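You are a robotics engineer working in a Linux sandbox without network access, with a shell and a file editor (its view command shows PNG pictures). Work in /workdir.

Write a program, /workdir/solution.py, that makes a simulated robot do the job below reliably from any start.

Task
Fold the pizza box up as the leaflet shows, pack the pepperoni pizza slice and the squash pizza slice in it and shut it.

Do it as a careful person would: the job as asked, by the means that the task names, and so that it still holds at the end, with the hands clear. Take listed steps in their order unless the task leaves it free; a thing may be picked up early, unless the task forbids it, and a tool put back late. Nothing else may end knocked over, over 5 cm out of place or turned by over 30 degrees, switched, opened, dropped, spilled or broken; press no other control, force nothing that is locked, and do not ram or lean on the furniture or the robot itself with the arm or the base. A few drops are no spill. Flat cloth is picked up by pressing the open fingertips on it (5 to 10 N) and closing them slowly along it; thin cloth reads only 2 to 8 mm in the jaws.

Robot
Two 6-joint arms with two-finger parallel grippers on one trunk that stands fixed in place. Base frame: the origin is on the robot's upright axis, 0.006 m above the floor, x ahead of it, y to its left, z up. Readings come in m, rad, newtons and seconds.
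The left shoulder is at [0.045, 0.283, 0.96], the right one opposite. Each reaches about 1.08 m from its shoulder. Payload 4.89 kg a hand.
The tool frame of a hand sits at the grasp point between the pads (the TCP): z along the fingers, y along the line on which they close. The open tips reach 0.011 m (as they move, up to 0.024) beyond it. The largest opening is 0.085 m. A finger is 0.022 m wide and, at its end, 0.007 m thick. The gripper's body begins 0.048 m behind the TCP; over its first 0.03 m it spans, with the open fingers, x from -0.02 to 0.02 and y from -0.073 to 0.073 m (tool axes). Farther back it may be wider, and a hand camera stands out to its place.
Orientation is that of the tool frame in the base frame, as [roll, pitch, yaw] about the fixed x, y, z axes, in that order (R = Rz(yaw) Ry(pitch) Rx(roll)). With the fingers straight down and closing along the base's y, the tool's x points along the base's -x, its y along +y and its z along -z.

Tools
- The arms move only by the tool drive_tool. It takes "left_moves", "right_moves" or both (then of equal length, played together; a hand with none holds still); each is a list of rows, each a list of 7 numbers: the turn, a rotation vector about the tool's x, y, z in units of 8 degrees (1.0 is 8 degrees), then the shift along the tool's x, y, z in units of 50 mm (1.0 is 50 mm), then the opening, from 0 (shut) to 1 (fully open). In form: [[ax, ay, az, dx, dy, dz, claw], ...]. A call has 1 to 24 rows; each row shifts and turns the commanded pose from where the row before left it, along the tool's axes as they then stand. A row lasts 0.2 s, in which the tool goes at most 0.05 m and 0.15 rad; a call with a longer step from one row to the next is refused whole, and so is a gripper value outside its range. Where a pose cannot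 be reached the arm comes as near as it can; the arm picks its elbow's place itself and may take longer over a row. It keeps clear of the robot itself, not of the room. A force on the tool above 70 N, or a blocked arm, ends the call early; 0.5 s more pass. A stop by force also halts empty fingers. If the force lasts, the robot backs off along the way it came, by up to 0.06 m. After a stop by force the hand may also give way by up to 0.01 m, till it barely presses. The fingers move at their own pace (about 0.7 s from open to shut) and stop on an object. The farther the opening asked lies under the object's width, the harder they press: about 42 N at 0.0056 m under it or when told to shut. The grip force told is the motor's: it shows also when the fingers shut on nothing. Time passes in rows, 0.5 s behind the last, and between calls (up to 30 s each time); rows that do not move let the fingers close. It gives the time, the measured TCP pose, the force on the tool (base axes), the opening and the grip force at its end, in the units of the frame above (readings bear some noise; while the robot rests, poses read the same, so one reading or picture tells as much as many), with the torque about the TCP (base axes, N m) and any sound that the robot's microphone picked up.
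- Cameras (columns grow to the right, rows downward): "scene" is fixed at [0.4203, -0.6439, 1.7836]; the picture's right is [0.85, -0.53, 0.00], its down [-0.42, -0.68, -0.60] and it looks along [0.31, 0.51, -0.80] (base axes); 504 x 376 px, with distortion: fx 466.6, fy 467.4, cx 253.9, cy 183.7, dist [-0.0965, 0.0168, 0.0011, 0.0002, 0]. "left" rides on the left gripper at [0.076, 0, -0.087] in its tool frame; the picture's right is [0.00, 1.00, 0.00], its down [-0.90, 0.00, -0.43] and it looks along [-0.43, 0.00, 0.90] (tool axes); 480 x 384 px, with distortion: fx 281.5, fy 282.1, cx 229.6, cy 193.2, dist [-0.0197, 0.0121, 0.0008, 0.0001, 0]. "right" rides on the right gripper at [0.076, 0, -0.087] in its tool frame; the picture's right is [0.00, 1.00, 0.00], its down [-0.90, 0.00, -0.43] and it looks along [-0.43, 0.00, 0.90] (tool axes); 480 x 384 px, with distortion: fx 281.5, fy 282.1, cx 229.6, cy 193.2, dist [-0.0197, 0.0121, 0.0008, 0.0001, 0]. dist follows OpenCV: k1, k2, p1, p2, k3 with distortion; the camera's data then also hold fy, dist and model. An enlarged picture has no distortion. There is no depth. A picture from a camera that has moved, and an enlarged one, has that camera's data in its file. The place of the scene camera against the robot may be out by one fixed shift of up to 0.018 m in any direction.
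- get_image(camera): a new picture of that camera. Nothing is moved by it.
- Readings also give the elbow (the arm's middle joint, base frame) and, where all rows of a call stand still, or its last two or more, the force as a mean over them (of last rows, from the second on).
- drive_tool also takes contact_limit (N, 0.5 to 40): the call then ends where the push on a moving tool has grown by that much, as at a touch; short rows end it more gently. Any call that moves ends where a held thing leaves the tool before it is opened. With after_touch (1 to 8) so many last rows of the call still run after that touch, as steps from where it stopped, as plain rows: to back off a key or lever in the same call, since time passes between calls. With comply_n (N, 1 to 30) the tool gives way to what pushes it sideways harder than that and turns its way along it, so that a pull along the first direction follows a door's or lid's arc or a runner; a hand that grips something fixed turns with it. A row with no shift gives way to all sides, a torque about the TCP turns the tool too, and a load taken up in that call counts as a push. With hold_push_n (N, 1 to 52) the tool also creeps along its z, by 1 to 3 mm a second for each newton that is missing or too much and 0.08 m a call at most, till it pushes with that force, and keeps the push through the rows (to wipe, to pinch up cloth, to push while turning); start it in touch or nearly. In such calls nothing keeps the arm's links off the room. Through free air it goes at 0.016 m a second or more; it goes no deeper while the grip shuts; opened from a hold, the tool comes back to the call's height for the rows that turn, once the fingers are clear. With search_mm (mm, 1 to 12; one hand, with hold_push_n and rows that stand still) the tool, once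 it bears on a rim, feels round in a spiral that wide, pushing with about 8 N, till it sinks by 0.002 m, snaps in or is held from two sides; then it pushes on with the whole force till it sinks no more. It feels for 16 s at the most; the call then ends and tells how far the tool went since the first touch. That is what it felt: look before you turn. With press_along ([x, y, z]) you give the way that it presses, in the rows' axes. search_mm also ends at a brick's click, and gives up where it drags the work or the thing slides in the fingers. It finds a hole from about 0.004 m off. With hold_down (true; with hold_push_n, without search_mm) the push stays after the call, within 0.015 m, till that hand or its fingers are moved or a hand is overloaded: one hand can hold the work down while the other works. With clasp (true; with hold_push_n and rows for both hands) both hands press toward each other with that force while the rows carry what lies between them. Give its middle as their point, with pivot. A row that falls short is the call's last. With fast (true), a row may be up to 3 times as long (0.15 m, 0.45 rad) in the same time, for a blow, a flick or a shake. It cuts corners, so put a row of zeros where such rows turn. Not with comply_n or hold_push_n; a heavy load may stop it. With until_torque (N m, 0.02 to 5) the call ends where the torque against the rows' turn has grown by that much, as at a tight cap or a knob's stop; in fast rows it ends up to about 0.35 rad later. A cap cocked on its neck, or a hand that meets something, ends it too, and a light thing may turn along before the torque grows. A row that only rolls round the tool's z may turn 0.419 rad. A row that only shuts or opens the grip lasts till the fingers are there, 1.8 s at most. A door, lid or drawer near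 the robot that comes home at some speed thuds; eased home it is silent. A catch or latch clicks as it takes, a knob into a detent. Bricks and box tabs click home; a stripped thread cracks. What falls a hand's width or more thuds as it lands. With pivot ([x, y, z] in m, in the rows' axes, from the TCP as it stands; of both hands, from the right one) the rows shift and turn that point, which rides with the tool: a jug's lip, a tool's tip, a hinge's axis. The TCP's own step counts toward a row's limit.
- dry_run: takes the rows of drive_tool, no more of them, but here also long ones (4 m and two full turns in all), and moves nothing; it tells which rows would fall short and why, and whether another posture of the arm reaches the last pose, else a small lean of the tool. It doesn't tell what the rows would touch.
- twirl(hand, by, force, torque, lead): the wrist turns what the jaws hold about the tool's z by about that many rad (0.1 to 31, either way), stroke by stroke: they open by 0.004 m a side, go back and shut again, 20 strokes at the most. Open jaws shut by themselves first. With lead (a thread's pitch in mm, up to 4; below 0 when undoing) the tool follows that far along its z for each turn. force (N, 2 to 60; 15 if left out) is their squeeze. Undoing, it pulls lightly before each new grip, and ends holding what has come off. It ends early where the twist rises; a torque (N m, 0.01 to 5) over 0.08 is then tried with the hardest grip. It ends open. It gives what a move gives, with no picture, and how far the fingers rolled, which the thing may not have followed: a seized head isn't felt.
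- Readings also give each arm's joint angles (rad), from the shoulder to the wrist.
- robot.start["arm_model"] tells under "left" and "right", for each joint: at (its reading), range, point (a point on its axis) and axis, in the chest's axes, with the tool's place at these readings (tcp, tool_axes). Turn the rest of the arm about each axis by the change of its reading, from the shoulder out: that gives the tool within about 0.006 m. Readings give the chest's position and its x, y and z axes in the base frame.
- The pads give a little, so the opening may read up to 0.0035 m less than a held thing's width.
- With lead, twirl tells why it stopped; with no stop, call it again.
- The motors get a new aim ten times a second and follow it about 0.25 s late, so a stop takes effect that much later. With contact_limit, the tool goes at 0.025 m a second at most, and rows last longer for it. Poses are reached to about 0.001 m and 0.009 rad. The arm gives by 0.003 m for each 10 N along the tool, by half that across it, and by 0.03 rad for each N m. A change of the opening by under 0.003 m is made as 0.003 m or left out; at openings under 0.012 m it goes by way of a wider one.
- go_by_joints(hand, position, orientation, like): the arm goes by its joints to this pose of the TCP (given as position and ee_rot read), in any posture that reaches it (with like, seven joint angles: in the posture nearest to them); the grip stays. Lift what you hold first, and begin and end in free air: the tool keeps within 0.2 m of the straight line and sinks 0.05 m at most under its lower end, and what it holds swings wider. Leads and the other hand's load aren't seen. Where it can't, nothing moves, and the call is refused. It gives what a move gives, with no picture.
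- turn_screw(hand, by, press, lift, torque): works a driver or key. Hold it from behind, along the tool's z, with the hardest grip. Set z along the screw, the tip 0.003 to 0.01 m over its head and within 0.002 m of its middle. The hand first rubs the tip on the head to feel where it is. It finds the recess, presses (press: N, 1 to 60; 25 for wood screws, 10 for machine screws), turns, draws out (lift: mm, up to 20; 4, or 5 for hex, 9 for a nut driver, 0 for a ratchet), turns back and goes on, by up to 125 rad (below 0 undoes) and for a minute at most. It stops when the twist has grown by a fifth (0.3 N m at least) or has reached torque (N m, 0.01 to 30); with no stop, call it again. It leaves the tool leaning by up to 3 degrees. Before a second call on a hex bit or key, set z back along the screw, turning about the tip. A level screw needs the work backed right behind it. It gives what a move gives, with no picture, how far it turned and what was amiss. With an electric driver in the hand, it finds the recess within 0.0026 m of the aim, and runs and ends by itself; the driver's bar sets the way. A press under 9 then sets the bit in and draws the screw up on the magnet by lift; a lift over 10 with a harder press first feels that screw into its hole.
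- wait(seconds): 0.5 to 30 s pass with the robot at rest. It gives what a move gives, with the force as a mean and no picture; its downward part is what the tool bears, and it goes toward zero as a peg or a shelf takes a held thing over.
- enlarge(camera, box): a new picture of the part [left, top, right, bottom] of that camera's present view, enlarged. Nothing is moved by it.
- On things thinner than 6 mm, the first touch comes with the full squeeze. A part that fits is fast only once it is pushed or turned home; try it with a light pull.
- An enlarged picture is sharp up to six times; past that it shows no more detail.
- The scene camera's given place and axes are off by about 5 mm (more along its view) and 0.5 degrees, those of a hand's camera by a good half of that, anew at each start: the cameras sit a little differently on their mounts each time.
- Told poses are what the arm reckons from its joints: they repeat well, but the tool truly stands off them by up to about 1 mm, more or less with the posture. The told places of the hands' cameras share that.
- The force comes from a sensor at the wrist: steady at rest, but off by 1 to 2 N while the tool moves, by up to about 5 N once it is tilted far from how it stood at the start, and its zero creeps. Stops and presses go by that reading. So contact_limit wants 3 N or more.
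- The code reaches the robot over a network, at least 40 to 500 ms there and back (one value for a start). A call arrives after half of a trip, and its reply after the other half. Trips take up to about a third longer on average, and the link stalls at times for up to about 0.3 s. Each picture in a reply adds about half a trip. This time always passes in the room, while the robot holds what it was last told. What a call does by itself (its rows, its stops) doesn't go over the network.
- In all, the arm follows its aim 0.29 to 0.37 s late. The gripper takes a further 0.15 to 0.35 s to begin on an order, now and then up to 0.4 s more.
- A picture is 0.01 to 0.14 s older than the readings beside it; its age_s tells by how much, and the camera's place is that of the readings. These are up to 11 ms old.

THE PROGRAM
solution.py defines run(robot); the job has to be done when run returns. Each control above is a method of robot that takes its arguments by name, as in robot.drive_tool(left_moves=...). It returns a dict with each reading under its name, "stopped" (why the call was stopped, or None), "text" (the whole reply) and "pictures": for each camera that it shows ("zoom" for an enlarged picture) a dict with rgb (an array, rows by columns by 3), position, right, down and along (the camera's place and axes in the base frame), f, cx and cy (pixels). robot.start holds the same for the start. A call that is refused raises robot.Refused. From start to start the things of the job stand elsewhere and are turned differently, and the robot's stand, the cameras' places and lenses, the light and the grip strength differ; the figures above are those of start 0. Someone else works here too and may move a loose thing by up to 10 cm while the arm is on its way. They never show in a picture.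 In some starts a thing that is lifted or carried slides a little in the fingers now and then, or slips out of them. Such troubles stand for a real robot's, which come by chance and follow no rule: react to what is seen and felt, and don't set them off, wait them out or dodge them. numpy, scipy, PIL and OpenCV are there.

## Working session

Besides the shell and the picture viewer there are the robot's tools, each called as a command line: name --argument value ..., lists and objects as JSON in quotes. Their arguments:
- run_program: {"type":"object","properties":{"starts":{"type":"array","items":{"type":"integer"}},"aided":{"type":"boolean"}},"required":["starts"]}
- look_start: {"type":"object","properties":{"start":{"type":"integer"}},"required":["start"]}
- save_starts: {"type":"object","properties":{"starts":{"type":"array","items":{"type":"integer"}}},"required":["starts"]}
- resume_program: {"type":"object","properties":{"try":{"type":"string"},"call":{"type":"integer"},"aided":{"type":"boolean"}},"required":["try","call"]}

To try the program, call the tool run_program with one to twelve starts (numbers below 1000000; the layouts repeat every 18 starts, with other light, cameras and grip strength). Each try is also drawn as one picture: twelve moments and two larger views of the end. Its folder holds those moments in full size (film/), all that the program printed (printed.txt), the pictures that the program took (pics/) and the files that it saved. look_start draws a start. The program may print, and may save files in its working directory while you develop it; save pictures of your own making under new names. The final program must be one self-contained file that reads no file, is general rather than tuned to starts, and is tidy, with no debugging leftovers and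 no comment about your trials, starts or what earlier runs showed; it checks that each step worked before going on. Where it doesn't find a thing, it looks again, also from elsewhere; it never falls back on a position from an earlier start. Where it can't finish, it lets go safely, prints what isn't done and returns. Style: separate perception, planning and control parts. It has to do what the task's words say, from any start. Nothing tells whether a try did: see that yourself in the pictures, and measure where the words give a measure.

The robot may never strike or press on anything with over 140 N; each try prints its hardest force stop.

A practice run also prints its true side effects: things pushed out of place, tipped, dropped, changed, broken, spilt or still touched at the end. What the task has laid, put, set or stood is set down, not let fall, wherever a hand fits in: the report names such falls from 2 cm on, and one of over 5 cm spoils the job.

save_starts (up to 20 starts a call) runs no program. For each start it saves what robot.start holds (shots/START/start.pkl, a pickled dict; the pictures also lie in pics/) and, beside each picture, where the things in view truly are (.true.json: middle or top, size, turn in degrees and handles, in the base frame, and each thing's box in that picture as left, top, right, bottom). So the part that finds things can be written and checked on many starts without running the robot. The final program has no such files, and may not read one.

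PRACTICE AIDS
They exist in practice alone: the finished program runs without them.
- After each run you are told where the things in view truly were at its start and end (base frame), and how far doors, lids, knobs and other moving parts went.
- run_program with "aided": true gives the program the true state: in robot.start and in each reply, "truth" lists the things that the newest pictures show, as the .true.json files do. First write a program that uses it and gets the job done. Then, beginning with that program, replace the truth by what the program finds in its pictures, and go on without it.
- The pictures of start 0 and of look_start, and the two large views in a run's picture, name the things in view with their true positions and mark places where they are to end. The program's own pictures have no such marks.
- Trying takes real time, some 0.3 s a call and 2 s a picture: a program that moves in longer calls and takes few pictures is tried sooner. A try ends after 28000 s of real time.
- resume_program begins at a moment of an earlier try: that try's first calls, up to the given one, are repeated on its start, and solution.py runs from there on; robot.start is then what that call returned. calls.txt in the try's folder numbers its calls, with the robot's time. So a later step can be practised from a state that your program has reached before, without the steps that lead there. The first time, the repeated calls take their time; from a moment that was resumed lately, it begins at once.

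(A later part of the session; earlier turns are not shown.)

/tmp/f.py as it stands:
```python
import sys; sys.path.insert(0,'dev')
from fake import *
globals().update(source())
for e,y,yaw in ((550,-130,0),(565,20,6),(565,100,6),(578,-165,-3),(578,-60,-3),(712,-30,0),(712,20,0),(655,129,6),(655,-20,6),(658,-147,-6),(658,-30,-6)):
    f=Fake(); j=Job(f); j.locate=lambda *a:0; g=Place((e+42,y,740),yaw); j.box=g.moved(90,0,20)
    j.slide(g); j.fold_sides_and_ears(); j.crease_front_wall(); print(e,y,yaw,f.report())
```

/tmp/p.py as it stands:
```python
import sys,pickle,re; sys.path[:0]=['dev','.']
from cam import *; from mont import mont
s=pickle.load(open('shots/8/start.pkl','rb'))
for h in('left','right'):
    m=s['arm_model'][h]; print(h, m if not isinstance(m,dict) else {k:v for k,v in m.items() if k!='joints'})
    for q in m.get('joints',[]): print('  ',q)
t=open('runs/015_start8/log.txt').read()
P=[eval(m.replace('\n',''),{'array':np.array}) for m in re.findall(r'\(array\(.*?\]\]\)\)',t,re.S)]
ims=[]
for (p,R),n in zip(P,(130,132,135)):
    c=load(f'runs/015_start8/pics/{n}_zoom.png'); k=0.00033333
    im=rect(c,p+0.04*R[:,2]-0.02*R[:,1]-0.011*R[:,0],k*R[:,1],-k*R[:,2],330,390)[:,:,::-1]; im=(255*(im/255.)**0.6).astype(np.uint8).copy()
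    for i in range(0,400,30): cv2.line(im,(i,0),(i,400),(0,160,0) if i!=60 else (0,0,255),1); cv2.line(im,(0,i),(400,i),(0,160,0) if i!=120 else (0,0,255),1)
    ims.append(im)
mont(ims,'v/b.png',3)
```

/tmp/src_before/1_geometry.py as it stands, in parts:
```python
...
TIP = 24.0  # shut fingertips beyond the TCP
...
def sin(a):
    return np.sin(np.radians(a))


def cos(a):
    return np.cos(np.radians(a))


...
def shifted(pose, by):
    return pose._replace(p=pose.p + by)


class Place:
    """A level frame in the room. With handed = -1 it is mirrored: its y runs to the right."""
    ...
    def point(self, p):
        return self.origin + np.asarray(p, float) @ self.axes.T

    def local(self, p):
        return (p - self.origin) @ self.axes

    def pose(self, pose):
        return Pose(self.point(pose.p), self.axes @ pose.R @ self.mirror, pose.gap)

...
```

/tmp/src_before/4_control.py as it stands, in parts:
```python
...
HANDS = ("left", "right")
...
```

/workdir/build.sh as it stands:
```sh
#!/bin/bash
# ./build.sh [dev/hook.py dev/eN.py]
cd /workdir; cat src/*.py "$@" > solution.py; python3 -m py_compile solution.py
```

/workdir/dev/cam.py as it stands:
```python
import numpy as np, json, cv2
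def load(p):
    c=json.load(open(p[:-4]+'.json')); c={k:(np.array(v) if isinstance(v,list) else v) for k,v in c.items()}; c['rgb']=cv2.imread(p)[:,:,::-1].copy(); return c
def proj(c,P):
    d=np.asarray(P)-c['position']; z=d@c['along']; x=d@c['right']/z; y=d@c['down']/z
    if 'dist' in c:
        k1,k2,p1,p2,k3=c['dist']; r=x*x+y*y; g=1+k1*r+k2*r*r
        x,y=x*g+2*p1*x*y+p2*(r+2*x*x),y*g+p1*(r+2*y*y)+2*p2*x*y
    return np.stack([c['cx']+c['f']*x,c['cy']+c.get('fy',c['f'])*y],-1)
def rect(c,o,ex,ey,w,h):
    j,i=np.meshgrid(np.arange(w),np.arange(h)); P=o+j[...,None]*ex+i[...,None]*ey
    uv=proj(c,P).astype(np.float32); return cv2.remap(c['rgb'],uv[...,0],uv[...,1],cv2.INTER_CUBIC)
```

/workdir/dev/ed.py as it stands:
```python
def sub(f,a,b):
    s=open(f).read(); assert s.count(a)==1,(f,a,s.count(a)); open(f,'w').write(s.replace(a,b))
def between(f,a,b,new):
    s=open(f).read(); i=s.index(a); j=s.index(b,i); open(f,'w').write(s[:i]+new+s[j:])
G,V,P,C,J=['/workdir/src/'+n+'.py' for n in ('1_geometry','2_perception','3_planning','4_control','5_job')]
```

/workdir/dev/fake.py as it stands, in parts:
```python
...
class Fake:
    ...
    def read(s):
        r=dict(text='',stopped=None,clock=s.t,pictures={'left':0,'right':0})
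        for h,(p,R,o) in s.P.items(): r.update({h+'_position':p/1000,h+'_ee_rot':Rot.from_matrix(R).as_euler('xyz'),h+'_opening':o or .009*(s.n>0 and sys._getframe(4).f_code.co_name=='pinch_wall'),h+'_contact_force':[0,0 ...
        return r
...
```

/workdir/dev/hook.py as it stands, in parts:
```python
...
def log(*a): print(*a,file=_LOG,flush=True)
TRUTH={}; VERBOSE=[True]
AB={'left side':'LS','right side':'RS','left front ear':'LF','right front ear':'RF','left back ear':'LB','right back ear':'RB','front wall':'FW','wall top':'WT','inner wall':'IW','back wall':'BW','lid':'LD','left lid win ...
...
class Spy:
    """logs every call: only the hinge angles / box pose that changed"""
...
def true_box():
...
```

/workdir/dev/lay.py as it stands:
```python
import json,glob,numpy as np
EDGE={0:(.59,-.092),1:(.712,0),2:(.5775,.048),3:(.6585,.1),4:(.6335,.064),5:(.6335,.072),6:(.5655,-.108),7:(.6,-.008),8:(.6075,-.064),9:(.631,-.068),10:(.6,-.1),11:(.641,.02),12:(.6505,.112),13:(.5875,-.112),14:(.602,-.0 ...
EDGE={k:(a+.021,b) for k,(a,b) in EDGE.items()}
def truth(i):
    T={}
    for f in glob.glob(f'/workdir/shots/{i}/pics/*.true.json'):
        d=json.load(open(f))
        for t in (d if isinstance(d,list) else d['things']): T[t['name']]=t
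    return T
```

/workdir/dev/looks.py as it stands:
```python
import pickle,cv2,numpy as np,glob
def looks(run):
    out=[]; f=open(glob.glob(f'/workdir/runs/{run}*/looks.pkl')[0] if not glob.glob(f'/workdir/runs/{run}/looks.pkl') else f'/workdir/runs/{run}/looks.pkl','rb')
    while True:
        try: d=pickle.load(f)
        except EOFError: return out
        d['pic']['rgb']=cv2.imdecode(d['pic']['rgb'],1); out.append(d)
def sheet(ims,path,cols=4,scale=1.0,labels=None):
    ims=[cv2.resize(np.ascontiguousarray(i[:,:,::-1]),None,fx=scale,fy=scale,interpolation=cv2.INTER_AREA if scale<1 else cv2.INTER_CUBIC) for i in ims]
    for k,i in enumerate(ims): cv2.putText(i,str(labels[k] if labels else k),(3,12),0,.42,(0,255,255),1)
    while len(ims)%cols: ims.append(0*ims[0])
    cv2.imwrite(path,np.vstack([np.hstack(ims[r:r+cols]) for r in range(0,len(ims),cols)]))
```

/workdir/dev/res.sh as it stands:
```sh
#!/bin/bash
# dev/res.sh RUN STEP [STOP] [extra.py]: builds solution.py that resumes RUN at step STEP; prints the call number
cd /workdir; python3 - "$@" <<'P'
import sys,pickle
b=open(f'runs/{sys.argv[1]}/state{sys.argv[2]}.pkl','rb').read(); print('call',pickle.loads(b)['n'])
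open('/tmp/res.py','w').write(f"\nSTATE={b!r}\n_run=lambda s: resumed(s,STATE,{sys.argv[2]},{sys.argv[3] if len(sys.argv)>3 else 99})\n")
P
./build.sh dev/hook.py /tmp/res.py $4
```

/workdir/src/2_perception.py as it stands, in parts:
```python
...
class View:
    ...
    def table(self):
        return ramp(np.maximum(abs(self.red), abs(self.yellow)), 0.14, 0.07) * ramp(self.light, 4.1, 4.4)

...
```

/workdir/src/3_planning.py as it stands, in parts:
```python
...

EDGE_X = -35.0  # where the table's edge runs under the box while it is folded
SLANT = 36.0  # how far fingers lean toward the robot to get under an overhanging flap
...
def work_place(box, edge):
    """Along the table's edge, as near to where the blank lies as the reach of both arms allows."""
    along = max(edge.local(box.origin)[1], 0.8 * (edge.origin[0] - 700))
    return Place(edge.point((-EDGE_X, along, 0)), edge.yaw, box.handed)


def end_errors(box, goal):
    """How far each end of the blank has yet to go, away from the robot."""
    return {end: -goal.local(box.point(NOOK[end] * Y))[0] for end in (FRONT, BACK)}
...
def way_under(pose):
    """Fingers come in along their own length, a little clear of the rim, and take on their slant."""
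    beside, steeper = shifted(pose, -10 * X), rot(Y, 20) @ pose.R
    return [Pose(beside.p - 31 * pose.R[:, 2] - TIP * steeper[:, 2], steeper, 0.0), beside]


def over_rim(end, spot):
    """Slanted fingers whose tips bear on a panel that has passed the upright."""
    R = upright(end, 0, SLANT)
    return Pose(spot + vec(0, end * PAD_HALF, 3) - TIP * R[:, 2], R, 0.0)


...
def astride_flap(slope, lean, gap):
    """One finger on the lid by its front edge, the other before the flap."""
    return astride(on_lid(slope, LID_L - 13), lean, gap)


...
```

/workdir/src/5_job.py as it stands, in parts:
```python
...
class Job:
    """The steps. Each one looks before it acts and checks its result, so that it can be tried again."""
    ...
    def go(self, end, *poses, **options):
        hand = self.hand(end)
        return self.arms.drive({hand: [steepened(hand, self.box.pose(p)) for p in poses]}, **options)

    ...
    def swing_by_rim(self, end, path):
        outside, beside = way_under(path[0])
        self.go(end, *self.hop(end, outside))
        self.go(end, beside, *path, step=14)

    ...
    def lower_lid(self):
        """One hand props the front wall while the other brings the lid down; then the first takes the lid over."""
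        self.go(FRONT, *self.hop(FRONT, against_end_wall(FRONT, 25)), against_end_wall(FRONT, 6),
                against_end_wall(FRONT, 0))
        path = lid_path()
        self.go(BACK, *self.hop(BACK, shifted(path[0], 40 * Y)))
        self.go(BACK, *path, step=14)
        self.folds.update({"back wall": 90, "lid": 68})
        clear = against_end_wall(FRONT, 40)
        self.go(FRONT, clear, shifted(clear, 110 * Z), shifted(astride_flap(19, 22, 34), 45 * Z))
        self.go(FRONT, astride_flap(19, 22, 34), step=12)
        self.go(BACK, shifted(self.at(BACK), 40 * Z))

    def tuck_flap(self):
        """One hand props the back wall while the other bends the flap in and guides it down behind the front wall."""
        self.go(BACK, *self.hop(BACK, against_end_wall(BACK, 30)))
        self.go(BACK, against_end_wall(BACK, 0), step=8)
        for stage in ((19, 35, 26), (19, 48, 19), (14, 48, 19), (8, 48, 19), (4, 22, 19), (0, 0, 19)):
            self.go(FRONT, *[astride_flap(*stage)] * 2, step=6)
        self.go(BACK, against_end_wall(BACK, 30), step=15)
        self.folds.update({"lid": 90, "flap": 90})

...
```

```bash
cd /workdir && cat > /tmp/e.py <<'E'
exec(open('/workdir/dev/p.py').read())
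import glob,os,pickle
for r in [p for a in sys.argv[1:] for p in sorted(glob.glob(f'/workdir/runs/{a}*'))]:
    o=[]
    for k in (2,4,6,7,8,10,11,14):
        if not os.path.exists(f'{r}/state{k}.pkl'): continue
        S=pickle.load(open(f'{r}/state{k}.pkl','rb')); b,e=Place(*S['box']),Place(*S['edge'])
        o.append(f"{k}:"+','.join(f'{e.local(b.point(y*Y))[0]:.0f}' for y in (-160,0,349)))
    print(r[-7:],*o)
E
python3 /tmp/e.py 050 051; grep -A45 "== 13" runs/051_start49/log.txt | cut -c1-200
```

```text
start37 2:35,35,36 4:34,36,41 6:23,40,76 7:23,38,72 8:19,39,82
start38 2:35,35,35 4:35,36,39 6:32,36,44 7:32,35,42 8:27,35,54 10:11,26,58 11:8,24,60 14:12,28,63
start39 2:34,34,34 4:34,36,41 6:31,35,45 7:30,35,47 8:23,35,61 10:11,28,64 11:5,25,70 14:9,29,72
start40 2:35,35,35 4:36,37,41 6:33,37,48 7:31,36,46 8:27,37,57 10:13,27,58 11:11,26,60 14:16,32,69
start41 2:36,34,31 4:33,34,37 6:29,32,40 7:30,32,38 8:27,33,47 10:18,28,48 11:13,24,49 14:19,29,50
start42 2:33,33,33 4:33,35,40 6:27,32,43 7:28,33,44 8:23,33,55 10:14,28,58 11:10,25,59 14:14,28,58
start43 2:35,35,34 4:34,36,40 6:30,34,44 7:29,34,45 8:25,35,57 10:16,30,60 11:13,28,61 14:11,28,65
start52 2:35,34,33 4:34,36,41 6:32,35,42 7:31,34,41 8:27,35,54 10:17,29,55 11:17,29,55 14:19,31,56
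start53 2:36,34,31 4:37,36,35 6:31,34,39 7:30,34,42 8:28,34,50 10:20,31,53 11:18,29,53 14:17,30,56
start36 2:35,35,35 4:36,36,37 6:35,36,39 7:34,35,37 8:30,36,48 10:22,30,48 11:21,30,49 14:23,32,52
start37 2:35,35,36 4:34,38,45 6:28,36,53 7:28,35,51 8:24,36,60 10:15,29,61 11:10,27,63 14:13,30,67
start44 2:35,35,36 4:35,36,39 6:31,35,44 7:29,34,45 8:25,34,55 10:13,28,59 11:9,25,61 14:12,29,65
start45 2:34,34,34 4:34,36,41 6:29,36,51 7:28,35,51 8:25,36,60 10:17,30,59 11:15,29,61 14:17,32,64
start46 2:36,35,34 4:34,36,42 6:30,34,44 7:30,35,45 8:26,35,57 10:15,29,60 11:12,28,62 14:16,31,64
start47 2:34,34,34 4:35,36,37 6:33,37,44 7:32,35,42 8:27,36,54 10:19,31,56 11:14,28,57 14:17,29,57
start48 2:34,35,36 4:35,38,43 6:32,34,39 7:31,34,41 8:25,34,54 10:18,30,55 11:13,27,57 14:17,29,56
start49 2:34,34,34 4:36,37,38 6:33,35,40 7:32,35,41 8:28,36,53 10:17,29,55 11:13,27,56 14:19,32,62
start50 2:35,35,36 4:35,37,40 6:32,35,43 7:32,35,41 8:27,35,53 10:17,29,56 11:15,28,56 14:20,31,57
== 13 shut the lid call 244 t 631.5
248 lower_lid BW70 LD4
249 lower_lid BW91 LD64 piz[607,26,748,1,0] pep[645,30,759,-89,0]
250 lower_lid squ[576,31,759,-89,0]
251 lower_lid LD70
255 tuck_flap BW86 LD75 FL80
256 tuck_flap LB90 RB90 FL90 piz[607,29,748,1,0] pep[645,32,759,-89,0] squ[576,34,759,-89,0]
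257 tuck_flap LD80
258 tuck_flap WT95 IW85 FL88 R[-3,3,26] grip 23.7/10.7
259 tuck_flap R[-9,-2,46] grip 23.7/11.2
260 tuck_flap LD85 FL98 piz[609,18,748,1,0] pep[646,24,759,-89,0] squ[577,25,759,-89,0] grip 32.8/9.9
261 tuck_flap FL97
262 shut LD82 FL91 grip 32.1/10.7 >>stopped in row 3 (right hand): the held thing left the tool; the commanded pose is now the measured one
263 shut LD85 grip 30.0/12.0
264 shut LD87 R[-2,-2,11] grip 29.3/11.9
265 fly LD93 FL87 piz[609,26,748,1,0] pep[647,32,759,-89,0] squ[578,33,759,-88,0] >>stopped in row 6 (right hand): the held thing left the tool; the commanded pose is now the measured one
== 14 push the box back onto the table call 269 t 688.4
271 push_back piz[682,27,748,1,0] pep[720,33,759,-89,0] squ[650,34,759,-88,0]
```

```bash
cd /workdir && grep -n "look err\|^==" runs/051_start49/log.txt | cut -c1-100 | grep -B1 "look err"; for s in 36 44 48 50; do echo $s; grep -A22 "== 13" runs/051_start$s/log.txt | grep -v "push_back\|== 14" | sed 's/pep\[[^]]*\]//; s/squ\[[^]]*\]//' | cut -c1-100 | tr '\n' ';'; echo; done; grep -h tuck_flap runs/05[01]*/log.txt | grep -o "R\[[^]]*\]\|L\[[^]]*\]" | tr '\n' ' '
```

```text
34:== 5 fold in the front ears call 83 t 205.8
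41:  look err [ 1.1  0.1 -0.1] nfe 94/86
42:== 6 roll the front wall over the ears call 99 t 256.3
60:  look err [ 1.7 -5.2  0.1] fw 97/89
--
66:== 8 fold up the far wing call 139 t 374.1
79:  look err [1.5 0.8 0.3] fw 90/94
36
== 13 shut the lid call 251 t 600.0;255 lower_lid BW70 LD5;256 lower_lid BW91 LD65 piz[601,67,738,2,0]  ;258 lower_lid LD70;262 tuck_flap BW86 LD75 FL81;263 tuck_flap RB90 FL96 piz[601,69,738,2,0] ;264 tuck_flap LD79;265 tuck_flap LD85 FL91;266 tuck_flap LD88;267 tuck_flap LD92 FL87;270 shut R[-3,-1,13];273 fly LB90;
44
== 13 shut the lid call 247 t 645.6;251 lower_lid BW70 LD5;252 lower_lid BW91 LD64 piz[638,-33,748,-3,0]  ;254 lower_lid LD70;258 tuck_flap BW87 LD75 FL79;259 tuck_flap RB92 FL100 grip 17.5/2.2;260 tuck_flap LB91 LD80 FL98;261 tuck_flap LD85 FL93 grip 17.5/1.9;262 tuck_flap LD88 FL90;263 tuck_flap LD93 FL87;266 shut R[-3,-1,12];
48
== 13 shut the lid call 254 t 692.9;258 lower_lid BW70 LD5;259 lower_lid BW91 LD62;261 lower_lid LD70;265 tuck_flap BW87 LD74 FL79;266 tuck_flap FL100;267 tuck_flap RB92 LD79 FL97;268 tuck_flap LD84 FL92;269 tuck_flap RB90 LD88 FL90;270 tuck_flap LD92 FL87;273 shut R[-4,1,12];
50
== 13 shut the lid call 244 t 611.0;248 lower_lid BW70 LD5 L[0,4,0];249 lower_lid BW91 LD64 piz[618,-23,735,-5,0] L[0,5,1];250 lower_lid  ;251 lower_lid LD70;255 tuck_flap BW87 LD74 FL81;256 tuck_flap LB90 BW85 FL98;257 tuck_flap LD79;258 tuck_flap RB90 LD85 FL91 ;259 tuck_flap BW87 LD88;260 tuck_flap LD92 FL87;263 shut R[-3,0,12];
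R[0,-5,0] R[0,-4,-1] R[3,-5,2] R[4,-4,2] R[3,-4,2] L[1,2,6] L[1,2,6] R[-4,-2,1] R[-3,-2,2] R[-4,-2,2] R[-3,0,3] L[1,2,6] R[-3,3,26] R[-9,-2,46] 
```

```bash
cd /workdir && cat > dev/fine.py <<'E'

_note=Spy.note
def note(s,r,name,kw):
    VERBOSE[0]=False; _note(s,r,name,kw)
    if name=='drive_tool' and 'pizza box' in TRUTH and 'lid' in TRUTH and TRUTH['lid']['now']>3:
        b=true_box(); b.origin[2]=TRUTH.get('z',b.origin[2]); o=[]
        for h in HANDS:
            R=Rotation.from_euler("xyz", r[h + "_ee_rot"]).as_matrix(); o+=[h[0],b.local(1000*np.array(r[h+'_position'])+TIP*R[:,2]),np.array(r[h+'_contact_force']),f"g{1000*r[h+'_opening']:.1f}"]
        log(s.n,b.origin[:2],*[f"{AB[k]}{TRUTH[k]['now']:.1f}" for k in ('back wall','lid','lid flap')],*o)
Spy.note=note
_look=Job.look
def look(self,*a):
    _look(self,*a); log('seen',self.box.origin,'true',true_box().origin)
Job.look=look
E
dev/res.sh 051_start49 13 14 dev/fine.py
```

```text
call 244
```

resume_program --try "051_start49" --call 244 --aided true

```text
start 49: the program ran to its end; ended at 686 s after 23 calls; force stops 0; side effects: none; picture: runs/052_start49/film.png
truly, at the start (base frame, m): pizza box middle [0.807, 0.05, 0.748], turned -3.0 degrees; pepperoni pizza slice middle [0.829, -0.285, 0.766], turned -115.0 degrees; pizza box inside top [0.808, 0.052, 0.749], turned -3.0 degrees; squash pizza slice middle [0.916, -0.334, 0.766], turned -122.0 degrees; pizza box left back ear middle [0.704, 0.172, 0.748], turned to 0.0 degrees (shut 90.0, open 0.0); pizza box left lid wing middle [0.721, 0.285, 0.748], turned to 0.0 degrees (shut 90.0, open 0.0); pizza box left side middle [0.697, 0.057, 0.748], turned to 0.0 degrees (shut 90.0, open 0.0); pizza box back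 wall middle [0.814, 0.166, 0.748], turned to -0.0 degrees (shut 90.0, open 0.0); pizza box lid middle [0.821, 0.276, 0.748], turned to 0.0 degrees (shut 90.0, open 0.0); pizza box left front ear middle [0.69, -0.06, 0.748], turned to -0.0 degrees (shut 90.0, open 0.0); pizza box lid flap middle [0.827, 0.382, 0.748], turned to 0.0 degrees (shut 90.0, open 0.0); pizza box right back ear middle [0.925, 0.159, 0.748], turned to 0.0 degrees (shut 90.0, open 0.0); pizza box right lid wing middle [0.922, 0.273, 0.748], turned to 0.0 degrees (shut 90.0, open 0.0); pizza box front wall middle [0.8, -0.065, 0.748], turned to -0.0 degrees (shut 90.0, open 0.0); serving board middle [0.872, -0.309, 0.751], turned -119.0 degrees; pizza box right side middle [0.918, 0.044, 0.748], turned to 0.0 degrees (shut 90.0, open 0.0)
truly, at the end (base frame, m): pizza box middle [0.607, 0.029, 0.748], turned 1.0 degrees; pizza box inside top [0.607, 0.03, 0.749], turned 1.0 degrees; pizza box lid middle [0.607, 0.036, 0.796], turned to 92.5 degrees (shut 90.0, open 0.0); pizza box wall top middle [0.609, -0.06, 0.796], turned to 90.4 degrees (shut 90.0, open 0.0); pizza box left lid wing middle [0.526, 0.031, 0.777], turned to 92.8 degrees (shut 90.0, open 0.0); pizza box lid flap middle [0.609, -0.052, 0.776], turned to 87.1 degrees (shut 90.0, open 0.0); pizza box right lid wing middle [0.688, 0.034, 0.777], turned to 93.9 degrees (shut 90.0, open 0.0); pizza box left side middle [0.521, 0.027, 0.772], turned to 91.5 degrees (shut 90.0, open 0.0); pizza box inner wall middle [0.609, -0.056, 0.772], turned to 88.8 degrees (shut 90.0, open 0.0); pizza box front wall middle [0.609, -0.063, 0.772], turned to 89.4 degrees (shut 90.0, open 0.0); pizza box right side middle [0.693, 0.03, 0.772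], turned to 91.5 degrees (shut 90.0, open 0.0); pizza box back wall middle [0.605, 0.121, 0.772], turned to 87.4 degrees (shut 90.0, open 0.0); pizza box left front ear middle [0.552, -0.061, 0.771], turned to 89.6 degrees (shut 90.0, open 0.0); pizza box left back ear middle [0.547, 0.116, 0.771], turned to 89.6 degrees (shut 90.0, open 0.0); pizza box right front ear middle [0.666, -0.059, 0.771], turned to 89.6 degrees (shut 90.0, open 0.0); pizza box right back ear middle [0.664, 0.118, 0.771], turned to 89.5 degrees (shut 90.0, open 0.0)
truly, parts that move: pizza box left back ear turns from 90 (shut) to 0 (open) degrees: 0 at the start, -72.2 to 158.7 on the way, 89.6 at the end; pizza box left lid wing turns from 90 (shut) to 0 (open) degrees: 0 at the start, 0 to 158.7 on the way, 92.8 at the end; pizza box left side turns from 90 (shut) to 0 (open) degrees: 0 at the start, 0 to 158.9 on the way, 91.5 at the end; pizza box back wall turns from 90 (shut) to 0 (open) degrees: -0 at the start, -0 to 90.6 on the way, 87.4 at the end; pizza box lid turns from 90 (shut) to 0 (open) degrees: 0 at the start, -9.9 to 92.6 on the way, 92.5 at the end; pizza box left front ear turns from 90 (shut) to 0 (open) degrees: -0 at the start, -72.3 to 148.6 on the way, 89.6 at the end; pizza box lid flap turns from 90 (shut) to 0 (open) degrees: 0 at the start, 0 to 131.9 on the way, 87.1 at the end; pizza box right back ear turns from 90 (shut) to 0 (open) degrees: 0 at the start, -70.2 to 158.4 on the way, 89.5 at the end
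```

```bash
cd /workdir && cat $(ls -d runs/* | tail -1)/log.txt | sed 's/  */ /g' | cut -c1-200
```

```text
== 13 shut the lid call 244 t 634.4
 look err [ 1.4 6.7 -0.7] bw 24/0
seen [608.4 29.2 748.8] true [607.2 22.4 747.7]
248 [606.6 27.6] BW70.6 LD4.4 FL75.7 l [ 3. 150.7 178.5] [0.1 1.1 1.2] g0.0 r [ -0.1 -97.9 34.8] [-0.4 0.5 0.9] g0.0
249 [607. 25.3] BW90.6 LD63.3 FL75.7 l [ 1.8 34.7 79.4] [-0.3 2.4 2.5] g0.0 r [ 0.3 -96. 35. ] [-0.5 -1.6 0.6] g0.0
250 [607.2 24.8] BW90.5 LD63.7 FL75.7 l [ 1.7 35.5 79. ] [0. 0.5 3.3] g0.0 r [ -0.8 -72.7 139.3] [ 0. -0.2 0.5] g34.0
251 [607. 24.7] BW90.5 LD69.9 FL75.7 l [ 1.7 35.5 78.5] [-0.1 0.6 0.9] g0.0 r [ -0. -72. 94.8] [0. 0.1 1.3] g34.0
252 [607. 24.7] BW90.5 LD69.9 FL75.7 l [ 1.8 35.7 118.9] [0. 0.7 0.7] g0.0 r [ 0.1 -72. 95. ] [0.3 0.5 0.5] g34.0
253 [607. 24.7] BW90.5 LD69.9 FL75.7 l [ 1.3 131.7 35.4] [0. 0.6 1.3] g0.0 r [ 0. -72.1 95. ] [-0.3 0.4 1.1] g34.0
254 [607. 24.7] BW90.5 LD69.9 FL75.7 l [ 1.8 102.5 36.2] [-0.1 0.5 1.2] g0.0 r [ -0. -72. 94.9] [-0.2 0.9 1. ] g34.0
255 [607. 25.3] BW85.6 LD75.4 FL80.0 l [ 1.8 101.8 36.1] [-0.1 0.9 1.2] g0.0 r [ -0.1 -68.2 94.7] [-0.1 -0.3 1.2] g26.0
256 [607. 28.3] BW85.6 LD75.9 FL92.6 l [ 1.7 99.3 36.1] [-0.7 2.2 1.4] g0.0 r [ -0.5 -67.7 95.5] [ 0.3 -0.5 1.4] g18.1
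257 [607. 28.7] BW86.1 LD80.1 FL91.4 l [ 1.7 98.9 36.2] [-0.2 1.5 0.8] g0.0 r [ -0.6 -71.1 82.1] [-0.4 -0.7 1.9] g18.1
258 [607. 28.7] BW86.7 LD85.3 FL90.9 l [ 1.7 98.7 36.1] [-0.3 0.7 1.3] g0.0 r [ 0. -74.6 65.7] [-0.4 1.3 1.5] g18.1
259 [607. 28.7] BW87.2 LD88.8 FL89.7 l [ 1.7 98.7 36.1] [0. 0.5 1.2] g0.0 r [ -0.3 -79.1 58.1] [0.3 0.5 0.7] g17.6
260 [607. 28.7] BW87.4 LD92.6 FL87.0 l [ 1.7 98.9 36.1] [0.2 0.9 0.8] g0.0 r [ -0.2 -79.3 50.5] [ 0.2 -0.1 2. ] g17.6
261 [607. 28.7] BW87.4 LD92.6 FL87.0 l [ 1.9 128.5 35.6] [-0.3 0.5 0.6] g0.0 r [ -0.3 -79.3 50.4] [ 0.6 -0.7 1.9] g17.6
262 [607. 28.7] BW87.4 LD92.6 FL87.0 l [ 2. 128.3 35.7] [-0.3 0.5 1. ] g0.0 r [ -0.2 -84.4 53.8] [0.3 0.4 0.8] g0.0
263 [607. 28.7] BW87.4 LD92.6 FL87.0 l [ 1.8 128.2 35.8] [-0.1 0.7 0.8] g0.0 r [ -0.1 -84.1 49.9] [-2. -1.1 11.7] g0.0
264 [607.2 28.6] BW87.4 LD92.6 FL87.1 l [-69.3 381.1 237.9] [ 0.4 -0.1 -0.1] g0.0 r [ -0. -83.9 49.9] [-1.7 -0.9 11.4] g0.0
265 [607.2 28.6] BW87.4 LD92.5 FL87.1 l [-68.9 381. 237.6] [ 0.6 -0.3 -0.1] g0.0 r [ -0.4 -84.3 76. ] [ 0.3 0. -0.2] g0.0
266 [607.2 28.6] BW87.4 LD92.5 FL87.1 l [-68.9 381. 237.6] [ 0.4 -0.5 -0.1] g0.0 r [ -6.7 -0.5 257.8] [0.1 0.2 0.2] g0.0
seen [609. 29.5 748.8] true [607.2 28.6 747.7]
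```

```bash
cd /workdir && python3 - <<'E'
exec(open('dev/ed.py').read())
sub(P,'''    """Along the table's edge, as near to where the blank lies as the reach of both arms allows."""
    along = max(edge.local(box.origin)[1], 0.8 * (edge.origin[0] - 700))
    return Place(edge.point((-EDGE_X, along, 0)), edge.yaw, box.handed)
''','''    """Along the table's edge, as near to where the blank lies as the reach of both arms allows.

    The lid's end is set farther out, because the folding turns it back toward the table.
    """
    along = max(edge.local(box.origin)[1], 0.8 * (edge.origin[0] - 700))
    return Place(edge.point((-EDGE_X, along, 0)), edge.yaw + 4 * box.handed, box.handed)
''')
sub(P,"EDGE_X = -35.0  # where the table's edge runs under the box while it is folded","EDGE_X = -36.0  # where the table's edge runs under the base while the box is folded")
sub(P,'''def over_rim(end, spot):''','''def off_table(pose, box, edge):
    """Slanted fingers, drawn back as far as keeps their tips off the table's edge."""
    x, _, z = edge.local(box.point(pose.p + TIP * pose.R[:, 2]))
    return shifted(pose, -max(min((x + 10) / sin(SLANT), (6 - z) / cos(SLANT)), 0) * pose.R[:, 2])


def over_rim(end, spot):''')
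sub(J,'''        outside, beside = way_under(path[0])
''','''        path = [off_table(pose, self.box, self.edge) for pose in path]
        outside, beside = way_under(path[0])
''')
sub(P,"LID_L - 13)","LID_L - 15.5)")
sub(J,"shifted(astride_flap(19, 22, 34), 45 * Z))\n        self.go(FRONT, astride_flap(19, 22, 34), step=12)","shifted(astride_flap(19, 22, 36), 45 * Z))\n        self.go(FRONT, astride_flap(19, 22, 36), step=12)")
sub(J,"((19, 35, 26),","((19, 35, 27),")
E
for d in 0 -4 -8; do echo "dyaw $d"; DYAW=$d python3 dev/f.py | awk 'NF>2' | cut -c1-330; done
```

```text
dyaw 0
1 598s straighten_sides:reach=1.7 roll_over:reach=1.7 packed/look:reach=8.9
16 619s straighten_sides:reach=9.2 roll_over:reach=9.2
dyaw -4
1 599s fold_side/fold_long_flap:reach=1.9 packed/look:reach=9.8
dyaw -8
1 599s fold_side/fold_long_flap:reach=-8.7 release_lid:reach=6.6
16 618s release_lid:reach=6.6
```

```bash
cd /workdir && ./build.sh dev/hook.py
```

```text
(no output)
```

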